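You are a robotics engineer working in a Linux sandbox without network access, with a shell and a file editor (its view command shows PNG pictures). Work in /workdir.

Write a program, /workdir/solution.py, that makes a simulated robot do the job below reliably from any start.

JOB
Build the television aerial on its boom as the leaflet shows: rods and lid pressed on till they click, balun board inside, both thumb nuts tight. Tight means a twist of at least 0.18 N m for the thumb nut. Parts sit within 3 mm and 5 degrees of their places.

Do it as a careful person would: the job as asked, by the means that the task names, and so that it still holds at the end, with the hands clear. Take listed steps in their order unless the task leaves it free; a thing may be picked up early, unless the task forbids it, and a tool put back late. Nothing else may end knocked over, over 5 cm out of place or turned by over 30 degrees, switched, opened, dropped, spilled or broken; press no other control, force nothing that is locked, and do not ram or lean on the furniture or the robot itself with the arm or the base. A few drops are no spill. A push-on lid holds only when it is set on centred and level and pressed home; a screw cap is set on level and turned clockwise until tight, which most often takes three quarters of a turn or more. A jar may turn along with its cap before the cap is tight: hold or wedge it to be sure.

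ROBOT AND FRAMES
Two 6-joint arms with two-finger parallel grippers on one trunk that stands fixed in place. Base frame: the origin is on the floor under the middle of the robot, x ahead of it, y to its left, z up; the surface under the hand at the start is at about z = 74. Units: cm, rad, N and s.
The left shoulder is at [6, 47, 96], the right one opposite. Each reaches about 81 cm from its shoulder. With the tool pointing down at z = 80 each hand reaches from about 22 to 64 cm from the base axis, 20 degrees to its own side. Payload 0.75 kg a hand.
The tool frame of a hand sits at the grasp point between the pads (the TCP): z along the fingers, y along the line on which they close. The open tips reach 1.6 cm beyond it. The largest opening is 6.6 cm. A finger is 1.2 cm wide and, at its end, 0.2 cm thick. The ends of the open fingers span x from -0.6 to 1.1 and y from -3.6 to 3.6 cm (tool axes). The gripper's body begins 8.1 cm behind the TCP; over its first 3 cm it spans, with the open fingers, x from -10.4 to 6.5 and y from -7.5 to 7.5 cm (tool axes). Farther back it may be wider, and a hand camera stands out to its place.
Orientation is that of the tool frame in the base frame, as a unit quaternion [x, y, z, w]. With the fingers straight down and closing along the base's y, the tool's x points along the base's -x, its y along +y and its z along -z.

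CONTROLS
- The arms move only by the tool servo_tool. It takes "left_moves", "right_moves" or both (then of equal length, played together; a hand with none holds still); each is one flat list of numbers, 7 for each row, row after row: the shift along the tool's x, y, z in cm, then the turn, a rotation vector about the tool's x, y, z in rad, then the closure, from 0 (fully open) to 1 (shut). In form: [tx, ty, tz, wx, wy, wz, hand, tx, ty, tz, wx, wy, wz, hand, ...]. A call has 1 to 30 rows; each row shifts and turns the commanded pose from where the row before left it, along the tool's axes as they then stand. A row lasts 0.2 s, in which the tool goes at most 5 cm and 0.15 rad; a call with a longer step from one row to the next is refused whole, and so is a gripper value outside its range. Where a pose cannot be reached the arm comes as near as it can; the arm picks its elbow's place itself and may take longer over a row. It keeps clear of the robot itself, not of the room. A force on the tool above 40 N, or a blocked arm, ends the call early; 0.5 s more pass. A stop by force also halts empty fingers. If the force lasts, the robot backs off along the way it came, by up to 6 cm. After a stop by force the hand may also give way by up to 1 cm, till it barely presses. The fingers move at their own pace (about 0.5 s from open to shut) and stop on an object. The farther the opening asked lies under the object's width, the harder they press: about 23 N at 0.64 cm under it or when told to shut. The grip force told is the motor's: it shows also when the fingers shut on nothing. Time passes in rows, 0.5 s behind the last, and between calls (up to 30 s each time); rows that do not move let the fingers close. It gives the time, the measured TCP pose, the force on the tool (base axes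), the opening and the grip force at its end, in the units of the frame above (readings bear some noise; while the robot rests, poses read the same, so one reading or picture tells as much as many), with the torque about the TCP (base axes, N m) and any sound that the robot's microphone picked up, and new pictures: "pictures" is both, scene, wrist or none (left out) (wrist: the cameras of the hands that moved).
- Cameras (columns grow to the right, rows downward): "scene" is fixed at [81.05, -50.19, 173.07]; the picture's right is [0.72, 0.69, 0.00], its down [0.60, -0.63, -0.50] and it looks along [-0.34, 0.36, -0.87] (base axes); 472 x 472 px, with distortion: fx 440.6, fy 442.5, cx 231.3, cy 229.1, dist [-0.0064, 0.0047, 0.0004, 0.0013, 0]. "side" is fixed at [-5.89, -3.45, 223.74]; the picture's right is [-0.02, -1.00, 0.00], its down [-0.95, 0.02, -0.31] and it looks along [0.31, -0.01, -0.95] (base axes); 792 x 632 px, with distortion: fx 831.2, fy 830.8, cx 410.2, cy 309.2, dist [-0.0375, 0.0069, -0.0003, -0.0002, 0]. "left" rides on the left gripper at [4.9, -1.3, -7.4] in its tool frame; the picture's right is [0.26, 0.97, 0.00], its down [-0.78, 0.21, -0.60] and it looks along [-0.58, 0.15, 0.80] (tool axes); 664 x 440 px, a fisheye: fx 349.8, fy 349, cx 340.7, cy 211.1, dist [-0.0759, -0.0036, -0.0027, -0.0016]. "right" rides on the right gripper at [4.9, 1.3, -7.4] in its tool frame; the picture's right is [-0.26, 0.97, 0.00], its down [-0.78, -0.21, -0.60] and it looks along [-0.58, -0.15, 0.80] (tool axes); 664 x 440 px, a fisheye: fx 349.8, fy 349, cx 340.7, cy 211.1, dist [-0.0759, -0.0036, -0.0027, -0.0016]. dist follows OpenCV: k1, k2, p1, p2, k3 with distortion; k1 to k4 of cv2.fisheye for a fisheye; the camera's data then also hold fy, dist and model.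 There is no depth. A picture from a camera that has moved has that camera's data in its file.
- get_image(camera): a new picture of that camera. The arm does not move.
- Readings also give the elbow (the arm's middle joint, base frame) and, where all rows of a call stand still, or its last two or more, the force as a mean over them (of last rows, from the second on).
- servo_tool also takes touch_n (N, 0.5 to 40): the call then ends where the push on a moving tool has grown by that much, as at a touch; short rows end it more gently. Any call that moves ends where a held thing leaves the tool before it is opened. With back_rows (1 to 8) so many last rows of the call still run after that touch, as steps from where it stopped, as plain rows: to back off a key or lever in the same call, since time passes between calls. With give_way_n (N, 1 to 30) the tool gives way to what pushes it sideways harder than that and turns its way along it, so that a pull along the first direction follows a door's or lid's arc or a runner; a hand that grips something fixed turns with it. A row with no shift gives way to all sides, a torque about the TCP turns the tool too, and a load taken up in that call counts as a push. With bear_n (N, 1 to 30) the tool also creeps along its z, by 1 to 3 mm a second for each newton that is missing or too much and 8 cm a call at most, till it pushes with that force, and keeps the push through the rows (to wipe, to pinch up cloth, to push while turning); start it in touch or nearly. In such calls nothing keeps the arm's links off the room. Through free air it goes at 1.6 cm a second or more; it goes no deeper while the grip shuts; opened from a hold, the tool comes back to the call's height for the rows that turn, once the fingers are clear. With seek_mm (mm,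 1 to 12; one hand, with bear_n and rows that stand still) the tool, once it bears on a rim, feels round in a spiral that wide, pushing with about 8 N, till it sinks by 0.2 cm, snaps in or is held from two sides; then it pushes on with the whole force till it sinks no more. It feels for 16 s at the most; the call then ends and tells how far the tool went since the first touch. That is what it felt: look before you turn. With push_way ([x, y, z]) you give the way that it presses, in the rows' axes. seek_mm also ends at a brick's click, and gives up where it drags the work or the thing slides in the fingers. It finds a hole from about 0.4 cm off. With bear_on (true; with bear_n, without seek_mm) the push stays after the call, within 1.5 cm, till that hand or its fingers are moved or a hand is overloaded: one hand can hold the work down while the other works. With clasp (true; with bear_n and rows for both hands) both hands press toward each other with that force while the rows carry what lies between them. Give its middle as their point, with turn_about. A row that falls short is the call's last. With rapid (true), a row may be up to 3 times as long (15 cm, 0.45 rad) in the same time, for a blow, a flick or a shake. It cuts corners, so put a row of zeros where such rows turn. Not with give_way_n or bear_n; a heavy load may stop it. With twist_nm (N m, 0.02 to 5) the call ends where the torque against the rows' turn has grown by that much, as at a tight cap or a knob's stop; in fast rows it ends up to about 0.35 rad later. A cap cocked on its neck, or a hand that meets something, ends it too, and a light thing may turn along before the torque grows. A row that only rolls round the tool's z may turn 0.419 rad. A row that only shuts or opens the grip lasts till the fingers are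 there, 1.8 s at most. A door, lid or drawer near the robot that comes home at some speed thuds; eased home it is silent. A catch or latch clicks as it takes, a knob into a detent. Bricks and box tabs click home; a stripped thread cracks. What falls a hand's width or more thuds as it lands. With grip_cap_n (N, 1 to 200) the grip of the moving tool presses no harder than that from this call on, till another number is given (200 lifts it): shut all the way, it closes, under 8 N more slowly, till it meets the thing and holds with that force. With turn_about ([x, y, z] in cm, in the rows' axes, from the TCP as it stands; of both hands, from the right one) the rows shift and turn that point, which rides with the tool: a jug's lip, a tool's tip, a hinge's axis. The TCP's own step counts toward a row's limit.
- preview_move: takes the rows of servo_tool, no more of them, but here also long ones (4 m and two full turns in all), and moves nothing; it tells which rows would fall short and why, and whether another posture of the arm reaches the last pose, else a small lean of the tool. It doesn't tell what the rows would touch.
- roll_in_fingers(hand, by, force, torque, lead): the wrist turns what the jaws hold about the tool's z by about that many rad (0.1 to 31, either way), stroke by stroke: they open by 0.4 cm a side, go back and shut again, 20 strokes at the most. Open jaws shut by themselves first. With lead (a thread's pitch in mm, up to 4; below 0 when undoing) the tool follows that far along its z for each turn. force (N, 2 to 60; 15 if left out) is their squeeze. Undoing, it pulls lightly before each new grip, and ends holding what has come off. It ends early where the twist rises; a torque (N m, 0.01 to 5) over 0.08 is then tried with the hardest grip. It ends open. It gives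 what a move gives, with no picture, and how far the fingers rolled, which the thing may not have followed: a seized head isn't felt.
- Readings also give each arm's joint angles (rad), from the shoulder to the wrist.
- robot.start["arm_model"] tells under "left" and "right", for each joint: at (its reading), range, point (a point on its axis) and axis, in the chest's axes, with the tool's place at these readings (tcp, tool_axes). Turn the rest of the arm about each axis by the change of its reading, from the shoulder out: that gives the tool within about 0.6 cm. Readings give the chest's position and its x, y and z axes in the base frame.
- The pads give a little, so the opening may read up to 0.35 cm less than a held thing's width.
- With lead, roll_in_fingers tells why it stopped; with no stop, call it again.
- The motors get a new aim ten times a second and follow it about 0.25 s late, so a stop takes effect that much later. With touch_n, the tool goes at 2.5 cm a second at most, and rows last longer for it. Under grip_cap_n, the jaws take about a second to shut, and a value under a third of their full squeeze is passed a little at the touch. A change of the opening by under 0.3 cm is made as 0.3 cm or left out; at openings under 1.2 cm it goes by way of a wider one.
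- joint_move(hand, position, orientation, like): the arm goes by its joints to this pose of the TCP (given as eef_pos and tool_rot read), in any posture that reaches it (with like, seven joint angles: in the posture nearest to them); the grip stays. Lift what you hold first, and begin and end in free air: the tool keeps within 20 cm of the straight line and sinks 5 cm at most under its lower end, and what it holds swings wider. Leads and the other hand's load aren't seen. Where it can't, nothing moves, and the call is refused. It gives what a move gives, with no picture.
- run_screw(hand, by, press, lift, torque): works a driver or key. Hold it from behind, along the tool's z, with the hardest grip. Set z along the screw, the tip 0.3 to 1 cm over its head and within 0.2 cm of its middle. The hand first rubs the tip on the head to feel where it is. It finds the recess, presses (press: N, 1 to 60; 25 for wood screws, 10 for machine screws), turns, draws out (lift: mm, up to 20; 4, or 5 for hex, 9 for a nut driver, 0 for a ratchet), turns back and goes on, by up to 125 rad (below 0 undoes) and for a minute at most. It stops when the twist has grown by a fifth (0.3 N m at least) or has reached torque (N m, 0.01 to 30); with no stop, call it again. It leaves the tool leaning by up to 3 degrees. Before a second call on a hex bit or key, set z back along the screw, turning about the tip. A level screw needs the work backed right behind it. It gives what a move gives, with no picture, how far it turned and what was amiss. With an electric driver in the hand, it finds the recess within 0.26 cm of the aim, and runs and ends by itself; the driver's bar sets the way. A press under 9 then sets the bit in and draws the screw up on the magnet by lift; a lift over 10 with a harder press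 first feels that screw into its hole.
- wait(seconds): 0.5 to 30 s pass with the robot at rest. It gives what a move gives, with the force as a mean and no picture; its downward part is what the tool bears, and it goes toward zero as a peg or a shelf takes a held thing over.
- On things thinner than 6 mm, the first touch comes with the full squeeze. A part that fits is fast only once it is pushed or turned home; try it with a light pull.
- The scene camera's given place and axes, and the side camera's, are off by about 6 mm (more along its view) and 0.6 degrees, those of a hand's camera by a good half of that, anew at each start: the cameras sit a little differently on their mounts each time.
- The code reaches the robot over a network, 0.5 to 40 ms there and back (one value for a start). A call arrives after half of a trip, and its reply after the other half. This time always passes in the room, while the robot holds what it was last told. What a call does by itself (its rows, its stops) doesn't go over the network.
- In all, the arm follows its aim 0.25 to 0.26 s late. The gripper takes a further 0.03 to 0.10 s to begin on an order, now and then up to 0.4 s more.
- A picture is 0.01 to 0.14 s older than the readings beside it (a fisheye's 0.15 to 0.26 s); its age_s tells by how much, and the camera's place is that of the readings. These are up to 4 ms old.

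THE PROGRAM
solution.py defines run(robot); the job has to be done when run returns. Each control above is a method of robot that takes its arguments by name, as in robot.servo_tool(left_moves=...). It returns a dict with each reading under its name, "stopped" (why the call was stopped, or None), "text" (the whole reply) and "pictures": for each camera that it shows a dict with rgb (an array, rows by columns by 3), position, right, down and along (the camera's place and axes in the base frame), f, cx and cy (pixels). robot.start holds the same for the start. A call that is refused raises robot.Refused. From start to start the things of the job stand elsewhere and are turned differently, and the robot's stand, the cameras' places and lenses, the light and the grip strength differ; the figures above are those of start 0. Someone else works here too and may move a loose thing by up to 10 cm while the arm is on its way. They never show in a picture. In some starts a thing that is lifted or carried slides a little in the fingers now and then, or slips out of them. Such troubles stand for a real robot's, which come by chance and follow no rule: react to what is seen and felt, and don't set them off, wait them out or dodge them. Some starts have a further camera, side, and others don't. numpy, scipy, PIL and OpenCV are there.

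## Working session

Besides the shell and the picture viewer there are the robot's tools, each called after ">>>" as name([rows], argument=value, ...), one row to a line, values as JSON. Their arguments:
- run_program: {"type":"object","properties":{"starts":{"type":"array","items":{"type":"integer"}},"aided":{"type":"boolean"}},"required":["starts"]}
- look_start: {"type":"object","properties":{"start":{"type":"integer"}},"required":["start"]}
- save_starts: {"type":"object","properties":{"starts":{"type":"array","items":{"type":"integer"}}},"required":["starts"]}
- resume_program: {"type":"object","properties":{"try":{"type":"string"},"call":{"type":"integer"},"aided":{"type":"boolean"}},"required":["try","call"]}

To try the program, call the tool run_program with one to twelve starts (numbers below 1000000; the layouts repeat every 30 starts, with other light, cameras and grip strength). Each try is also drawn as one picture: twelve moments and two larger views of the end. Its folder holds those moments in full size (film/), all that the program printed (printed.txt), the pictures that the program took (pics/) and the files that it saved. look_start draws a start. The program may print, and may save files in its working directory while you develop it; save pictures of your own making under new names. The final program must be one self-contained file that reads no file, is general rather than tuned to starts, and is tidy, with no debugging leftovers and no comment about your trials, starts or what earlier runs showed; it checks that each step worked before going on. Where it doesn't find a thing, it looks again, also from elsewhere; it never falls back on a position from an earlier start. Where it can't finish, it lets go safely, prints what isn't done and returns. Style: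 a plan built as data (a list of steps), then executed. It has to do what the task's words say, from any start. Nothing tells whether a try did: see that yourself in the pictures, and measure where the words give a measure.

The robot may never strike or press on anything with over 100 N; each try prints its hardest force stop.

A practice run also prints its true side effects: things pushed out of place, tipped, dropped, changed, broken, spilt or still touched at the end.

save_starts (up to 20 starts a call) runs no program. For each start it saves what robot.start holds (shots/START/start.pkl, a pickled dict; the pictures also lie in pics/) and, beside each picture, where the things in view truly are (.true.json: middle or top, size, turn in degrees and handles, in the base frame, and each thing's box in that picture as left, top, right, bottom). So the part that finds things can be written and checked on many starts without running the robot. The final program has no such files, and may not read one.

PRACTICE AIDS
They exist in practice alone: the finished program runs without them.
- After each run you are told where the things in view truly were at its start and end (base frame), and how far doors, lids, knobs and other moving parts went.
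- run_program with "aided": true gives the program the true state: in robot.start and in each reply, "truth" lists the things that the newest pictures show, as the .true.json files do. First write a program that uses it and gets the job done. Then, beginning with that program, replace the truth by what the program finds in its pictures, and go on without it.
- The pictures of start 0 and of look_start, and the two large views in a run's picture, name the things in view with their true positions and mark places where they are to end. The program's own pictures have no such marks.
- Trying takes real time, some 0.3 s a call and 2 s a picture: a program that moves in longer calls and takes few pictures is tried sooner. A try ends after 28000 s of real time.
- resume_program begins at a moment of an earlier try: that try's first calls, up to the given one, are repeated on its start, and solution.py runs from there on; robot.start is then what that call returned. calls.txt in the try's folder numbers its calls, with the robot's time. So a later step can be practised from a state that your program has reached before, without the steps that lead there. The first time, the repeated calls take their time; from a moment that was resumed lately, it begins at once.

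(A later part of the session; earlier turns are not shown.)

```bash
cd /workdir; ps aux | grep -c dry.py; cat /tmp/dry1.txt | tail -40; wc -l src/*.py dev/*.py
```

```text
3
1 sim 797 cpu 70 32 sL54 lL33m tR11 sL00* sL54 sL00* sR45 sL00* sR11 sR45 sL00* lL00* lR00 lR54 lR11* lL11 lR54 lR33* lR11ms-24 lR45 lL11* dL22 dR00* tR63 tR00* bL11 bR00* lL00 lR00* rR00* tR54 tR00* []
3 sim 787 cpu 79 32 tR00 lR22 sR54 sL00* sR45 sL00* sR00 sR54 sR22* sR11 sL54 sL22* lR00* lR44* lR00 lR54 lR00* lR00 lR45 lR11* dL22 dR22* tR54 tR00* bL11 bR00* lL00 lR11* rR00* tR00 tR54 tR00* []
4 sim 909 cpu 80 37 tR45 sL54 lR33 sL00* sR00 sL54 sL00* sR00 sL54 sL00* sR00 sR54 sR00 sL54 sL11* lR54 lR00* lL33m lR00* lR00 lR54 lR11* lR00 lR45 lR22* dL22 dR22 dR00* tR00* bL11 bR00* lL11 lR11* rR00* tR45 tR54 tR00* []
5 sim 831 cpu 73 32 lL11 tR11 sR45 sL11* sR45 sL00* sR11 sR45 sL00* sL11 sL54 sL11* lR45 lR00* lL45 lR00* lL44m lR11* lR00 lR45 lR22* dL00 dL44 dR11* tL45 tR00* bR22* lL11 lR11* rR00* tR54 tR00* []
8 sim 743 cpu 62 28 tR11 sL00* sL00* sR11 sL00* sR00 sR45 sL00* lR00* lL11 lL11* lR00 lR54 lR11* lR22ms24 lR54 lR33* dL33 dR00* tL36 tR00* bL22 bR00* lL00 lR11* rR00* tR54 tR00* []
9 sim 838 cpu 73 34 lL33m tL45 sR11 sL00* sR00 sR45 sL00* sL00 sL45 sL00* sL00 sL45 sL00* lR11* lR54 lL00* lR22 lL54 lL11* lL22 lR54 lR33* dL22 dR00* tL00 tR00* bL11 bR00* lL00 lR00* rR00* tR11 tR45 tR00* []
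10 sim 448 cpu 117 17 sR45 sL00* sR00 sR45 sL00* sL11 sR45 sL00* sL00 sL54 sL00* lL00* lR45 lR11* lR22m lR54 lR33* ['press on the four long rods: no way to bring a long rod to its place', 'press on the four long rods: no way to bring a long rod to its place', "Not done: press on the four long rods; set the dipole on its stud; tighten the dipole's th"]
12 sim 828 cpu 98 34 lL22 tL45 sL45 sL00* sR45 sL00* sR00 sR45 sL00* sL00 sR45 sL22* lR11* lL45 lL00* lR11m lR54 lR33* lL00m lL54 lL11* dL22 dR00* tL11 tR00* bL11 bR00* lL00 lR00* rR00* tR00* tR54 tR63 tR00* []
13 sim 790 cpu 69 31 lL11 sL54 sL00* sR45 sL00* sR45 sL00* sR00 sR45 sL11* lR00* lL54 lR00* lR44m lR11* lR22 lR54 lR22* dL00 dL44 dR11* tR00 tR54 tR00* bR22* lR22 lR00* rR00* tR11 tR54 tR00* []
14 sim 801 cpu 67 32 lL44 sL45 lL00 sL00* sL54 sL00* sR45 sL00* sR45 sL00* lR54 lR11* lL45 lL00* lL54 lR33* lR00 lL54 lL11* dL22 dR00* tR00 tR63 tR00* bL11 bR00* lL00 lR00* rR00* tR45 tR54 tR00* []
15 sim 502 cpu 75 19 lL33m sR00 sL00* sL54 sL00* sR00 sR45 sL00* sR00 sR45 sL54 sL00* lR22* lR22 lL54 lL00* lR63 lR54 lR33* ['press on the four long rods: no way to bring a long rod to its place', 'press on the four long rods: no way to bring a long rod to its place', "Not done: press on the four long rods; set the dipole on its stud; tighten the dipole's th"]
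16 sim 468 cpu 121 17 lL11ms12 sR45 sL00* sR45 sL00* sL00 sL45 sL00* sR00 sL54 sL00* lR11* lL54 lL00* lR11 lR45 lL11* ['press on the four long rods: no way to bring a long rod to its place', 'press on the four long rods: no way to bring a long rod to its place', "Not done: press on the four long rods; set the dipole on its stud; tighten the dipole's th"]
17 sim 792 cpu 88 32 sL54 tR54 sL00* sL36 sL00* sR00 sR45 sL00* sR00 sR45 sL00* lL11 lR11* lR45 lR11* lL33ms12 lL11* lR11 lR54 lR33* dL00 dR22 dR00* tR00* bL11 bR00* lL00 lR11* rR00* tR00 tR54 tR00* []
18 sim 828 cpu 88 34 lR11m sR45 sL00* sR00 sR45 sL00* sL11 sR45 sL00* sR00 sR45 sL11* lR45 lR00* lL33m lR00* lR00 lR54 lR11* lR11 lR54 lR44* dL22 dR11 dR00* tR45 tR00* bL11 bR00* lL11 lR11* rR00* tR54 tR00* []
19 sim 772 cpu 71 31 lL44 lR22 sR45 sL00* sL45 sL00* sR54 sR22* sR11 sL54 sL22* lR00* lR45 lR00* lR45 lR00* lR00 lR45 lR11* dL11 dR33 dR00* tR45 tR00* bL11 bR00* lL00 lR11* rR00* tR45 tR00* []
20 sim 457 cpu 114 17 lL11m sL54 sL00* sR11 sL45 sL00* sR00 sL54 sL00* sR00 sR63 sR45 sL00* lR11* lR33* lL45 lL00* ['press on the four long rods: no way to bring a long rod to its place', 'press on the four long rods: no way to bring a long rod to its place', "Not done: press on the four long rods; set the dipole on its stud; tighten the dipole's th"]
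   111 src/a_geom.py
   125 src/b_shape.py
   181 src/c_things.py
   142 src/d_view.py
   121 src/e_fit.py
   242 src/f_arm.py
   282 src/g_plan.py
   155 src/h_spot.py
   179 src/i_bench.py
   432 src/j_work.py
    22 src/k_run.py
    33 dev/base0.py
    77 dev/base1.py
    18 dev/board0.py
     9 dev/body.py
    13 dev/col0.py
    58 dev/collect.py
    94 dev/det.py
    23 dev/det2.py
    34 dev/dims.py
    48 dev/dims2.py
    35 dev/dry.py
    24 dev/exp1.py
    11 dev/exp2.py
    14 dev/exp3.py
    18 dev/exp4.py
    23 dev/exp5.py
    57 dev/fing.py
    90 dev/harness.py
    11 dev/kin0.py
    56 dev/lib.py
     4 dev/m1.py
     9 dev/m2.py
     2 dev/main.py
    44 dev/models0.py
     9 dev/multi.py
    29 dev/pix.py
    16 dev/pixplot.py
    42 dev/plantest.py
    17 dev/pre.py
    34 dev/reg.py
    32 dev/reg2.py
    39 dev/replay.py
     8 dev/see.py
    20 dev/stub.py
    18 dev/sub.py
    27 dev/tour.py
    12 dev/tr.py
    30 dev/vis0.py
    23 dev/why.py
    34 dev/world0.py
  3187 total
```

```bash
cd /workdir; cat src/a_geom.py src/b_shape.py src/c_things.py
```

```text
import functools
import itertools
from collections import Counter, namedtuple

import cv2
import numpy as np
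from scipy.sparse import csr_matrix
from scipy.sparse.csgraph import dijkstra
from scipy.spatial import ConvexHull
from scipy.spatial.transform import Rotation

# ------------------------------------------------------------------ geometry
# Units are cm, rad and N. A pose is a 4 x 4 matrix; most helpers also take stacks of them.

X, Y, Z = np.eye(3)
DEG = np.pi / 180


def unit(v):
    v = np.asarray(v, float)
    return v / np.maximum(np.linalg.norm(v, axis=-1, keepdims=True), 1e-12)


def norm(v):
    return np.linalg.norm(v, axis=-1)


def ramp(x, a, b):
    """Goes from 0 at a to 1 at b."""
    return np.clip((x - a) / (b - a), 0, 1)


def rot(w):
    w = np.asarray(w, float)
    return Rotation.from_rotvec(w.reshape(-1, 3)).as_matrix().reshape(w.shape + (3,))


def rotvec(R):
    return Rotation.from_matrix(R.reshape(-1, 3, 3)).as_rotvec().reshape(R.shape[:-1])


def pose(p=(0, 0, 0), R=np.eye(3)):
    T = np.zeros(np.broadcast_shapes(np.shape(p)[:-1], np.shape(R)[:-2]) + (4, 4))
    T[..., :3, 3], T[..., :3, :3], T[..., 3, 3] = p, R, 1
    return T


def turn(axis, angle):
    return pose(R=rot(np.multiply.outer(angle, axis)))


def frame(p, y, z):
    """The pose at p with this z axis, and its y axis as near to y as can be."""
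    z = unit(z)
    x = unit(np.cross(y, z))
    return pose(p, np.column_stack([x, np.cross(z, x), z]))


def inv(T):
    back = np.swapaxes(T[..., :3, :3], -1, -2)
    return pose(-(back @ T[..., :3, 3:])[..., 0], back)


def carry(T, points):
    """The points, given in the frame T, in the frame that T is given in."""
    points = np.asarray(points, float)
    moved = np.atleast_2d(points) @ np.swapaxes(T[..., :3, :3], -1, -2) + T[..., None, :3, 3]
    return moved[..., 0, :] if points.ndim == 1 else moved


def shifted(T, d):
    return pose(T[..., :3, 3] + d, T[..., :3, :3])


def raised(T, height):
    return shifted(T, np.multiply.outer(height, Z))


def exp6(d):
    return pose(d[..., :3], rot(d[..., 3:]))


def log6(T):
    return np.concatenate([T[..., :3, 3], rotvec(T[..., :3, :3])], axis=-1)


def gap(A, B):
    """Distance and angle between two poses."""
    d = log6(inv(A) @ B)
    return norm(d[..., :3]), norm(d[..., 3:])


def blend(A, B, t):
    return A @ exp6(np.multiply.outer(t, log6(inv(A) @ B)))


def angle(a, b):
    return np.arccos(np.clip((unit(a) * unit(b)).sum(-1), -1, 1))


def adjoint(T):
    """Takes a small motion in T's frame to the frame that T is given in."""
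    A = np.zeros((6, 6))
    A[:3, :3] = A[3:, 3:] = T[:3, :3]
    A[:3, 3:] = np.cross(T[:3, 3], T[:3, :3].T).T
    return A


def spread(cm, degrees):
    """A pose's covariance, from its doubt along and about its own axes."""
    return np.diag(np.r_[np.ones(3) * cm, np.ones(3) * degrees * DEG] ** 2)

# -------------------------------------------------------------------- shapes

COLOURS = ['blue', 'unblue', 'orange', 'red', 'yellow', 'green', 'metal', 'black', 'grey', 'hole', 'tin']
Piece = namedtuple('Piece', 'corners colour step hole')


def solid(corners, colour, step=0.25, hole=False):
    return Piece(np.array(corners, float), colour, step, hole)


def box(x, y, z, colour, step=0.25):
    """Each side is a pair of limits, or a length centred on zero."""
    sides = [s if np.ndim(s) else (-s / 2, s / 2) for s in (x, y, z)]
    return solid(list(itertools.product(*sides)), colour, step)


def cylinder(a, b, radius, colour, step=0.4, sides=16, hole=False):
    axis = unit(np.subtract(b, a))
    T = frame(a, X if abs(axis[0]) < 0.9 else Y, axis)
    t = np.arange(sides) * 2 * np.pi / sides
    ring = radius * (np.outer(np.cos(t), T[:3, 0]) + np.outer(np.sin(t), T[:3, 1]))
    return solid(np.vstack([ring + a, ring + b]), colour, step, hole)


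def bore(centre, radius, out=Z):
    """The mouth of a round hole, drawn as a dark disc on its face."""
    return cylinder(np.add(centre, -0.05 * out), np.add(centre, 0.01 * out), radius, 'hole', hole=True)


class Solid:
    """A union of convex pieces."""

    def __init__(self, pieces):
        self.pieces, self.hulls = pieces, [ConvexHull(piece.corners) for piece in pieces]
        planes = [h.equations[np.unique(h.equations.round(3) + 0.0, axis=0, return_index=True)[1]] for h in self.hulls]
        self.planes, self.first = np.vstack(planes), np.cumsum([0] + [len(p) for p in planes[:-1]])
        self.corners = np.vstack([p.corners for p in pieces])
        self.low, self.high = self.corners.min(0), self.corners.max(0)
        self.centre = (self.low + self.high) / 2
        self.radius = norm(self.corners - self.centre).max()

    def wires(self):
        """The corners, and points along the edges between them."""
        ends = np.vstack([p.corners[np.roll(h.simplices, k, 1)[:, :2]] for p, h in zip(self.pieces, self.hulls) for k in range(3)])
        points = np.vstack([self.corners, np.linspace(ends[:, 0], ends[:, 1], 9).reshape(-1, 3)])
        return points[np.unique((points / 1.2).round(), axis=0, return_index=True)[1]]

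    def depths(self, points):
        """How far each point lies outside each piece (negative inside)."""
        return np.maximum.reduceat(points @ self.planes[:, :3].T + self.planes[:, 3], self.first, axis=1)

    def clearance(self, points, most=1.5):
        near = points[(np.abs(points - self.centre) < self.high - self.centre + most).all(1)]
        return self.depths(near).min(initial=most)

    def hides(self, eye, points, grow=0.0):
        """Which of the lines from the eye to the points pass through the solid."""
        start = self.planes[:, :3] @ eye + self.planes[:, 3] - grow
        slope = (points - eye) @ self.planes[:, :3].T
        slope[np.abs(slope) < 1e-9] = 1e-9
        t = -start / slope
        enter = np.maximum.reduceat(np.where(slope < 0, t, 0.0), self.first, axis=1)
        leave = np.minimum.reduceat(np.where(slope > 0, t, 1.0), self.first, axis=1)
        return (np.maximum(enter, 0) < np.minimum(leave, 1)).any(1)


class Shape(Solid):
    """A solid with coloured points sampled on its edges and faces."""

    def __init__(self, pieces):
        super().__init__(pieces)
        edges, faces = [], []
        for k, (hull, piece) in enumerate(zip(self.hulls, pieces)):
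            edges += self.edge_samples(hull, piece, k)
            faces += self.face_samples(hull, piece, k)
        self.colours = np.array([COLOURS.index(p.colour) for p in pieces])
        edges, faces = np.array(edges), np.array(faces)
        p, n1, n2, own = edges[:, :3], edges[:, 6:9], edges[:, 9:12], edges[:, 12].astype(int)
        disc = np.array([piece.hole for piece in pieces])[own]
        seam = (self.depths(p + 0.04 * n1 - 0.02 * n2).min(1) < 0) | (self.depths(p + 0.04 * n2 - 0.02 * n1).min(1) < 0)
        edges = edges[np.where(disc, self.depths(p).min(1) > -0.01, ~seam)]
        faces = faces[self.depths(faces[:, :3] + 0.03 * faces[:, 3:6]).min(1) > 0]
        self.edge, self.tangent, self.side1, self.side2 = np.split(edges[:, :12], 4, axis=1)
        self.edge_colour = self.colours[edges[:, 12].astype(int)]
        self.spacing = edges[:, 13]
        self.sharp = (self.side1 * self.side2).sum(1) < 0.5
        self.face, self.normal = faces[:, :3], faces[:, 3:6]
        self.face_colour, self.area = self.colours[faces[:, 6].astype(int)], faces[:, 7]
        self.middle = self.area @ self.face / self.area.sum()
        points = np.vstack([self.corners, self.edge, self.face])
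        self.cloud = points[np.unique((points / 0.4).round(), axis=0, return_index=True)[1]]

    @staticmethod
    def edge_samples(hull, piece, k):
        rows = []
        for f, (corners, neighbours) in enumerate(zip(hull.simplices, hull.neighbors)):
            for i, g in enumerate(neighbours):
                n1, n2 = hull.equations[[f, g], :3]
                if g > f and n1 @ n2 < 0.9999:
                    a, b = piece.corners[np.delete(corners, i)]
                    n = max(1, round(norm(b - a) / piece.step))
                    rows += [np.r_[a + (b - a) * (j + 0.5) / n, unit(b - a), n1, n2, k, norm(b - a) / n]
                             for j in range(n)]
        return rows

    @staticmethod
    def face_samples(hull, piece, k):
        a, b, c = piece.corners[hull.simplices].transpose(1, 0, 2)
        area = np.cumsum(np.linalg.norm(np.cross(b - a, c - a), axis=1) / 2)
        i = np.arange(max(2, int(area[-1] / (1.5 * piece.step) ** 2))) + 0.5
        t = np.searchsorted(area, i / len(i) * area[-1])
        u, v = np.sqrt(i * 0.7549 % 1)[:, None], (i * 0.5698 % 1)[:, None]
        p = a[t] + u * (b[t] - a[t]) + u * v * (c[t] - b[t])
        return list(np.column_stack([p, hull.equations[t, :3], np.tile([k, area[-1] / len(t)], (len(t), 1))]))

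    def outline(self, eye):
        """The edge points in sight from the eye, and which of them lie on a piece's rim."""
        look = eye - self.edge
        f1, f2 = (look * self.side1).sum(1) > 0, (look * self.side2).sum(1) > 0
        index = np.flatnonzero((f1 != f2) | (f1 & f2 & self.sharp))
        index = index[~self.hides(eye, self.edge[index] + 0.03 * unit(look[index]), -0.004)]
        return index, (f1 != f2)[index]



# -------------------------------------------------------------------- things
# Each part is drawn as it stands on the boom: x along the boom, z up, its lowest point at z = 0.

BOARD_TOP, BOARD_SIZE, BOARD_THICK = 74.8, np.array([90.0, 34.0]), 0.8
BOOM_TOP = 8.7
HOLES = -25.55 + 4.6 * np.arange(8)
STUDS = (17.0, 25.7)
OPENING = 6.6


def sides(a, b):
    """The limits from a to b, and their mirror image."""
    return [(a, b), (-b, -a)]


def board_shape():
    return Shape([box(*BOARD_SIZE, (-BOARD_THICK, 0), 'blue', 1.5)])


def border_shape():
    """Bands on either side of the board's edge, by which it is first found in a picture."""
    (x, y), z = BOARD_SIZE / 2, (-0.1, 0)
    return Shape([strip for a, b, colour in ((-2.5, 0, 'blue'), (0, 2.5, 'unblue')) for strip in
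                  [box(2 * x, s, z, colour, 1.2) for s in sides(y + a, y + b)]
                  + [box(s, 2 * y - 5, z, colour, 1.2) for s in sides(x + a, x + b)]])


def boom_shape():
    tube = (BOOM_TOP - 1.5, BOOM_TOP)
    return Shape([box(54.55, 1.5, tube, 'metal', 0.6), box((-20, 17), 8, (0, 0.95), 'grey', 0.9)]
                 + [box(x, 1.5, tube, 'black', 0.4) for x in sides(27.275, 27.6)]
                 + [box((x - 1, x + 1), 1.45, (0.95, tube[0]), 'black', 0.6) for x in (-13.9, 9.9)]
                 + [bore((x, 0, BOOM_TOP), 0.26) for x in HOLES]
                 + [cylinder((x, 0, BOOM_TOP), (x, 0, 10.5), 0.25, 'metal', 0.25) for x in STUDS])


def rod_shape(length, colour):
    leg = (1.3, 0), (1.3, 1.4), (0.8, 1.4), (0.8, 0.2), (1.0, 0)
    return Shape([box(1.8, 2.57, (1.4, 3.1), colour), cylinder((0, -length / 2, 2.3), (0, length / 2, 2.3), 0.4, 'metal'),
                  cylinder(0.9 * Z, 1.4 * Z, 0.22, colour, sides=8)]
                 + [solid([(x, s * y, z) for x in (-0.9, 0.9) for y, z in leg], colour) for s in (-1, 1)])


def nut_shape():
    return Shape([cylinder((0, 0, 1.68), (0, 0, 3.4), 1.28, 'red', 0.3, 24),
                  cylinder((0, 0, 0), (0, 0, 1.68), 0.9, 'red', 0.3, 20), bore((0, 0, 0), 0.28, -Z)])


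def balun_shape():
    return Shape([box(3.5, 4.3, (0, 0.18), 'green'), box(2.0, 2.6, (0.18, 2.2), 'tin')])


def lid_shape():
    return Shape([box(5.0, 5.8, (0, 2.6), 'yellow')])


def dipole_shape():
    floor, ledge, top = 1.7, 2.12, 2.8
    pieces = [box(5.0, 5.8, (1.3, floor), 'grey'), box((2.5, 5.7), 2.6, (1.3, 1.8), 'grey'), bore((4.5, 0, 1.8), 0.33)]
    pieces += [box((-2.5, 5.7), y, (0, 1.3), 'grey') for y in sides(0.8, 1.3)]
    for (x, y), z in (((2.5, 2.9), (floor, ledge)), ((2.165, 2.565), (ledge, top))):
        pieces += [box(s, 2 * y, z, 'grey') for s in sides(1.87, x)] + [box(3.74, s, z, 'grey') for s in sides(2.285, y)]
    for s in (-1, 1):
        bend = [(1.43 * np.cos(t), s * (9.6 + 1.43 * np.sin(t)), 1.7) for t in np.linspace(0, np.pi, 6)]
        loop = [(1.43, s * 2.9, 1.7)] + bend + [(-1.43, s * 2.9, 1.7)]
        pieces += [cylinder(a, b, 0.28, 'metal', 0.5, 12) for a, b in zip(loop, loop[1:])]
    return Shape(pieces)


def reflector_shape():
    return Shape([box(1.7, 2.5, (5.3, 10.9), 'black', 0.3), box((0.85, 5.3), 2.5, (5.3, 5.92), 'black', 0.3),
                  bore((4.3, 0, 5.92), 0.33)]
                 + [box(3.0, y, (0, 5.3), 'black', 0.3) for y in sides(0.85, 1.25)]
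                 + [cylinder((0, s * 1.25, z), (0, s * 12, z), 0.4, 'metal', 0.6)
                    for s in (-1, 1) for z in (0.95, 3.0, 7.0, 9.7)])


def finger_blades(width):
    tip = [(x, y, 1.6) for x in (-0.14, 0.86) for y in (0.015, 0.17)]
    root = [(x, y, -4.0) for x, y in ((-2.05, 0.52), (1.92, 0.6), (1.98, 2.58), (-2.05, 2.0))]
    return [solid((np.array(tip + root) + width / 2 * Y) * [1, s, 1], 'grey', 0.3) for s in (-1, 1)]


def finger_roots(width):
    side = (-2.1, -3.8), (1.95, -3.75), (2.5, -4.3), (2.85, -5.0), (2.85, -5.8), (2.2, -6.6), (2.0, -8.2), (-2.9, -8.2), (-2.9, -6)
    corners = np.array([(x, y + width / 2, z) for x, z in side for y in (0.55, 2.95)])
    return [solid(corners * [1, s, 1], 'grey', 1.0) for s in (-1, 1)]


@functools.cache
def hand_solid(width):
    """The fingers, the rail, the bracket on one side of it, the camera on the other, and the wrist."""
    bracket = (-9.8, -9.3), (-12.1, -12.5), (-8.1, -14.7), (-3.5, -14), (-3.5, -9.3)
    camera = (6.5, 1.3, -8.1), (5.6, 2.6, -7.1), (2, 2.6, -7.1), (2, 2.8, -10.8), (6.5, 2.8, -10.8)
    return Solid(finger_blades(width) + finger_roots(width)
                 + [box((-2.7, 2.4), 15.2, (-10.6, -7.8), 'grey'), cylinder(-9 * Z, -23 * Z, 4.4, 'grey', sides=8),
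                    solid([(x, y, z) for x, z in bracket for y in (-2.5, 2.5)], 'grey'),
                    solid([(x, s * y, z) for x, y, z in camera for s in (-1, 1)], 'grey')])


# A pinch: the point between the fingers, their closing line, the width there, how far the tips reach past the point,
# a penalty, the most lean at which the part may be fitted from this hold (None: only carried), and the tips' middle.
# A grasp: the tool's pose in the part's frame; where the fingers come askew, they turn the part by skew as they shut.
FINGERTIP, MAKESHIFT = np.array([0.36, 0, 1.6]), 3
Pinch = namedtuple('Pinch', 'point line width past penalty lean tip', defaults=[None, FINGERTIP])
Grasp = namedtuple('Grasp', 'T width opening penalty lean skew', defaults=[0])


class Kind:
    """A sort of part: its shape, how often it looks the same in a turn, the heights over its seat at which it may catch
    on the way down, how it can lie and how it can be held."""

    def __init__(self, name, shape, folds, gates, downs, pinches):
        self.name, self.shape, self.folds, self.gates, self.pinches = name, shape, folds, gates, pinches
        self.rests = [self.resting(unit(down)) for down in downs]

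    def resting(self, down):
        T = turn(unit(np.cross(down, -Z) + 1e-9 * Y), angle(down, -Z))
        x, y, _ = carry(T, self.shape.middle)
        return shifted(T, [-x, -y, -carry(T, self.shape.corners)[:, 2].min()])

    def attitudes(self, rest, step):
        """The rest at all headings that look different, so many degrees apart."""
        return turn(Z, np.arange(0, 360 / (self.folds if abs(rest[2, 2]) > 0.99 else 1), step) * DEG) @ rest

    def cores(self):
        """For each rest, points just under the faces that show from above, as many of each colour, and their colours."""
        shape, cores = self.shape, []
        for T in self.rests:
            up = T[2, :3]
            shown = shape.area * np.maximum(shape.normal @ up + 0.4, 0) * (shape.face_colour != COLOURS.index('hole'))
            shown *= ~shape.hides(shape.centre + 200 * up, shape.face + 0.1 * shape.normal)
            area = np.cumsum(shown / (np.bincount(shape.face_colour, shown)[shape.face_colour] + 0.5))
            i = np.searchsorted(area, (np.arange(60) + 0.5) / 60 * area[-1])
            cores.append((shape.face[i] - 0.1 * shape.normal[i], shape.face_colour[i]))
        return cores

    def grasps(self):
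        """The tool's poses in the part's frame, from all round each pinch, that leave the rest of the part free."""
        found = {}
        for point, line, width, past, penalty, lean, tip in self.pinches:
            opening = min(OPENING, round(width + (1.4 if width > 1 else 0.9), 1))
            base = frame(point, line, Z if abs(line[1]) > 0.9 else Y)
            for T in base @ turn(Y, np.arange(0, 360, 10) * DEG):
                for T in T @ turn(Z, [0, np.pi]) @ pose(past * Z - tip):
                    points = carry(inv(T), self.shape.cloud)
                    proud = points[np.abs(points[:, 1]) > width / 2 + 0.05]
                    if min(hand_solid(opening).clearance(points), hand_solid(width).clearance(proud)) > 0.19:
                        for twin in turn(Z, np.arange(self.folds) * 2 * np.pi / self.folds) @ T:
                            found.setdefault(tuple(twin.round(3).ravel()), Grasp(twin, width, opening, penalty, lean))
        return list(found.values())


def rod_kind(name, length, colour):
    return Kind(name, rod_shape(length, colour), 2, [1.3], [-Z, X, Z],
                [Pinch((0, 0, 2.25), X, 1.8, 0.5, 0, 42), Pinch((0, 0, 1.1), Y, 2.6, 0.35, 0),
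                 Pinch((0, 0, 1.1), Y, 2.6, 0.15, 1), Pinch((0.55, 0, 1.1), Y, 2.6, 0.3, 1)]
                + [Pinch((0, y, 2.3), rot(roll * DEG * Y) @ X, 0.8, 0.45, y + abs(np.sin(2 * roll * DEG)))
                   for y in (3.0, 5.0) for roll in range(0, 180, 15)])


SHORT_ROD, LONG_ROD = rod_kind('short rod', 12.5, 'orange'), rod_kind('long rod', 14.8, 'black')
NUT = Kind('thumb nut', nut_shape(), 12, [1.2], [-Z, X, Z],
           [Pinch((0, 0, 2.5), Y, 2.56, 0.7, 0, 1, 1.6 * Z), Pinch((0, 0, 2.5), Y, 2.56, 0.45, 0.2),
            Pinch((0, 0, 2.5), Y, 2.56, 0.25, 2.5)])
LID = Kind('lid', lid_shape(), 2, [0.6], [-Z], [Pinch((0, 0, 1.7), Y, 5.8, 0.6, 1, 22), Pinch((0, 0, 1.7), X, 5.0, 0.6, 0)])
BALUN = Kind('balun board', balun_shape(), 2, [0.95], [-Z, Z, (2.02, 0, 0.75), (0, 2.02, 0.85)],
             [Pinch((0, 0, 1.55), X, 2.0, 0.4, 0, 22), Pinch((0, 0, 1.55), Y, 2.6, 0.4, 0, 22),
              Pinch((0, 0, 0.1), X, 3.5, 0.5, 2), Pinch((0, 0, 0.1), Y, 4.3, 0.5, 2)])
DIPOLE = Kind('dipole', dipole_shape(), 1, [1.7], [-Z],
              [Pinch((4.2, 0, 1.1), Y, 2.6, 0.5, 0, 32), Pinch((0, 2.35, 1.7), X, 5.0, 0.3, 1.5),
               Pinch((0, -2.35, 1.7), X, 5.0, 0.3, 1.5)])
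REFLECTOR = Kind('reflector', reflector_shape(), 1, [5.3, 1.8], [-Z, (-5.6, 0, 0.65)],
                 [Pinch((0, 0, 9.9), X, 1.7, 0.7, 0, 22), Pinch((0, 0, 8.35), Y, 2.5, 0.3, 2)])
KINDS = [REFLECTOR, DIPOLE, LID, BALUN, NUT, SHORT_ROD, LONG_ROD]
BOARD, BORDER, BOOM = board_shape(), border_shape(), boom_shape()
ROBOT_BODY = Solid([box((-40, 17.5), 160, (60, 83.3), 'grey')] + [box((-8, 20), y, (83, 89), 'grey') for y in sides(37, 57)])
```

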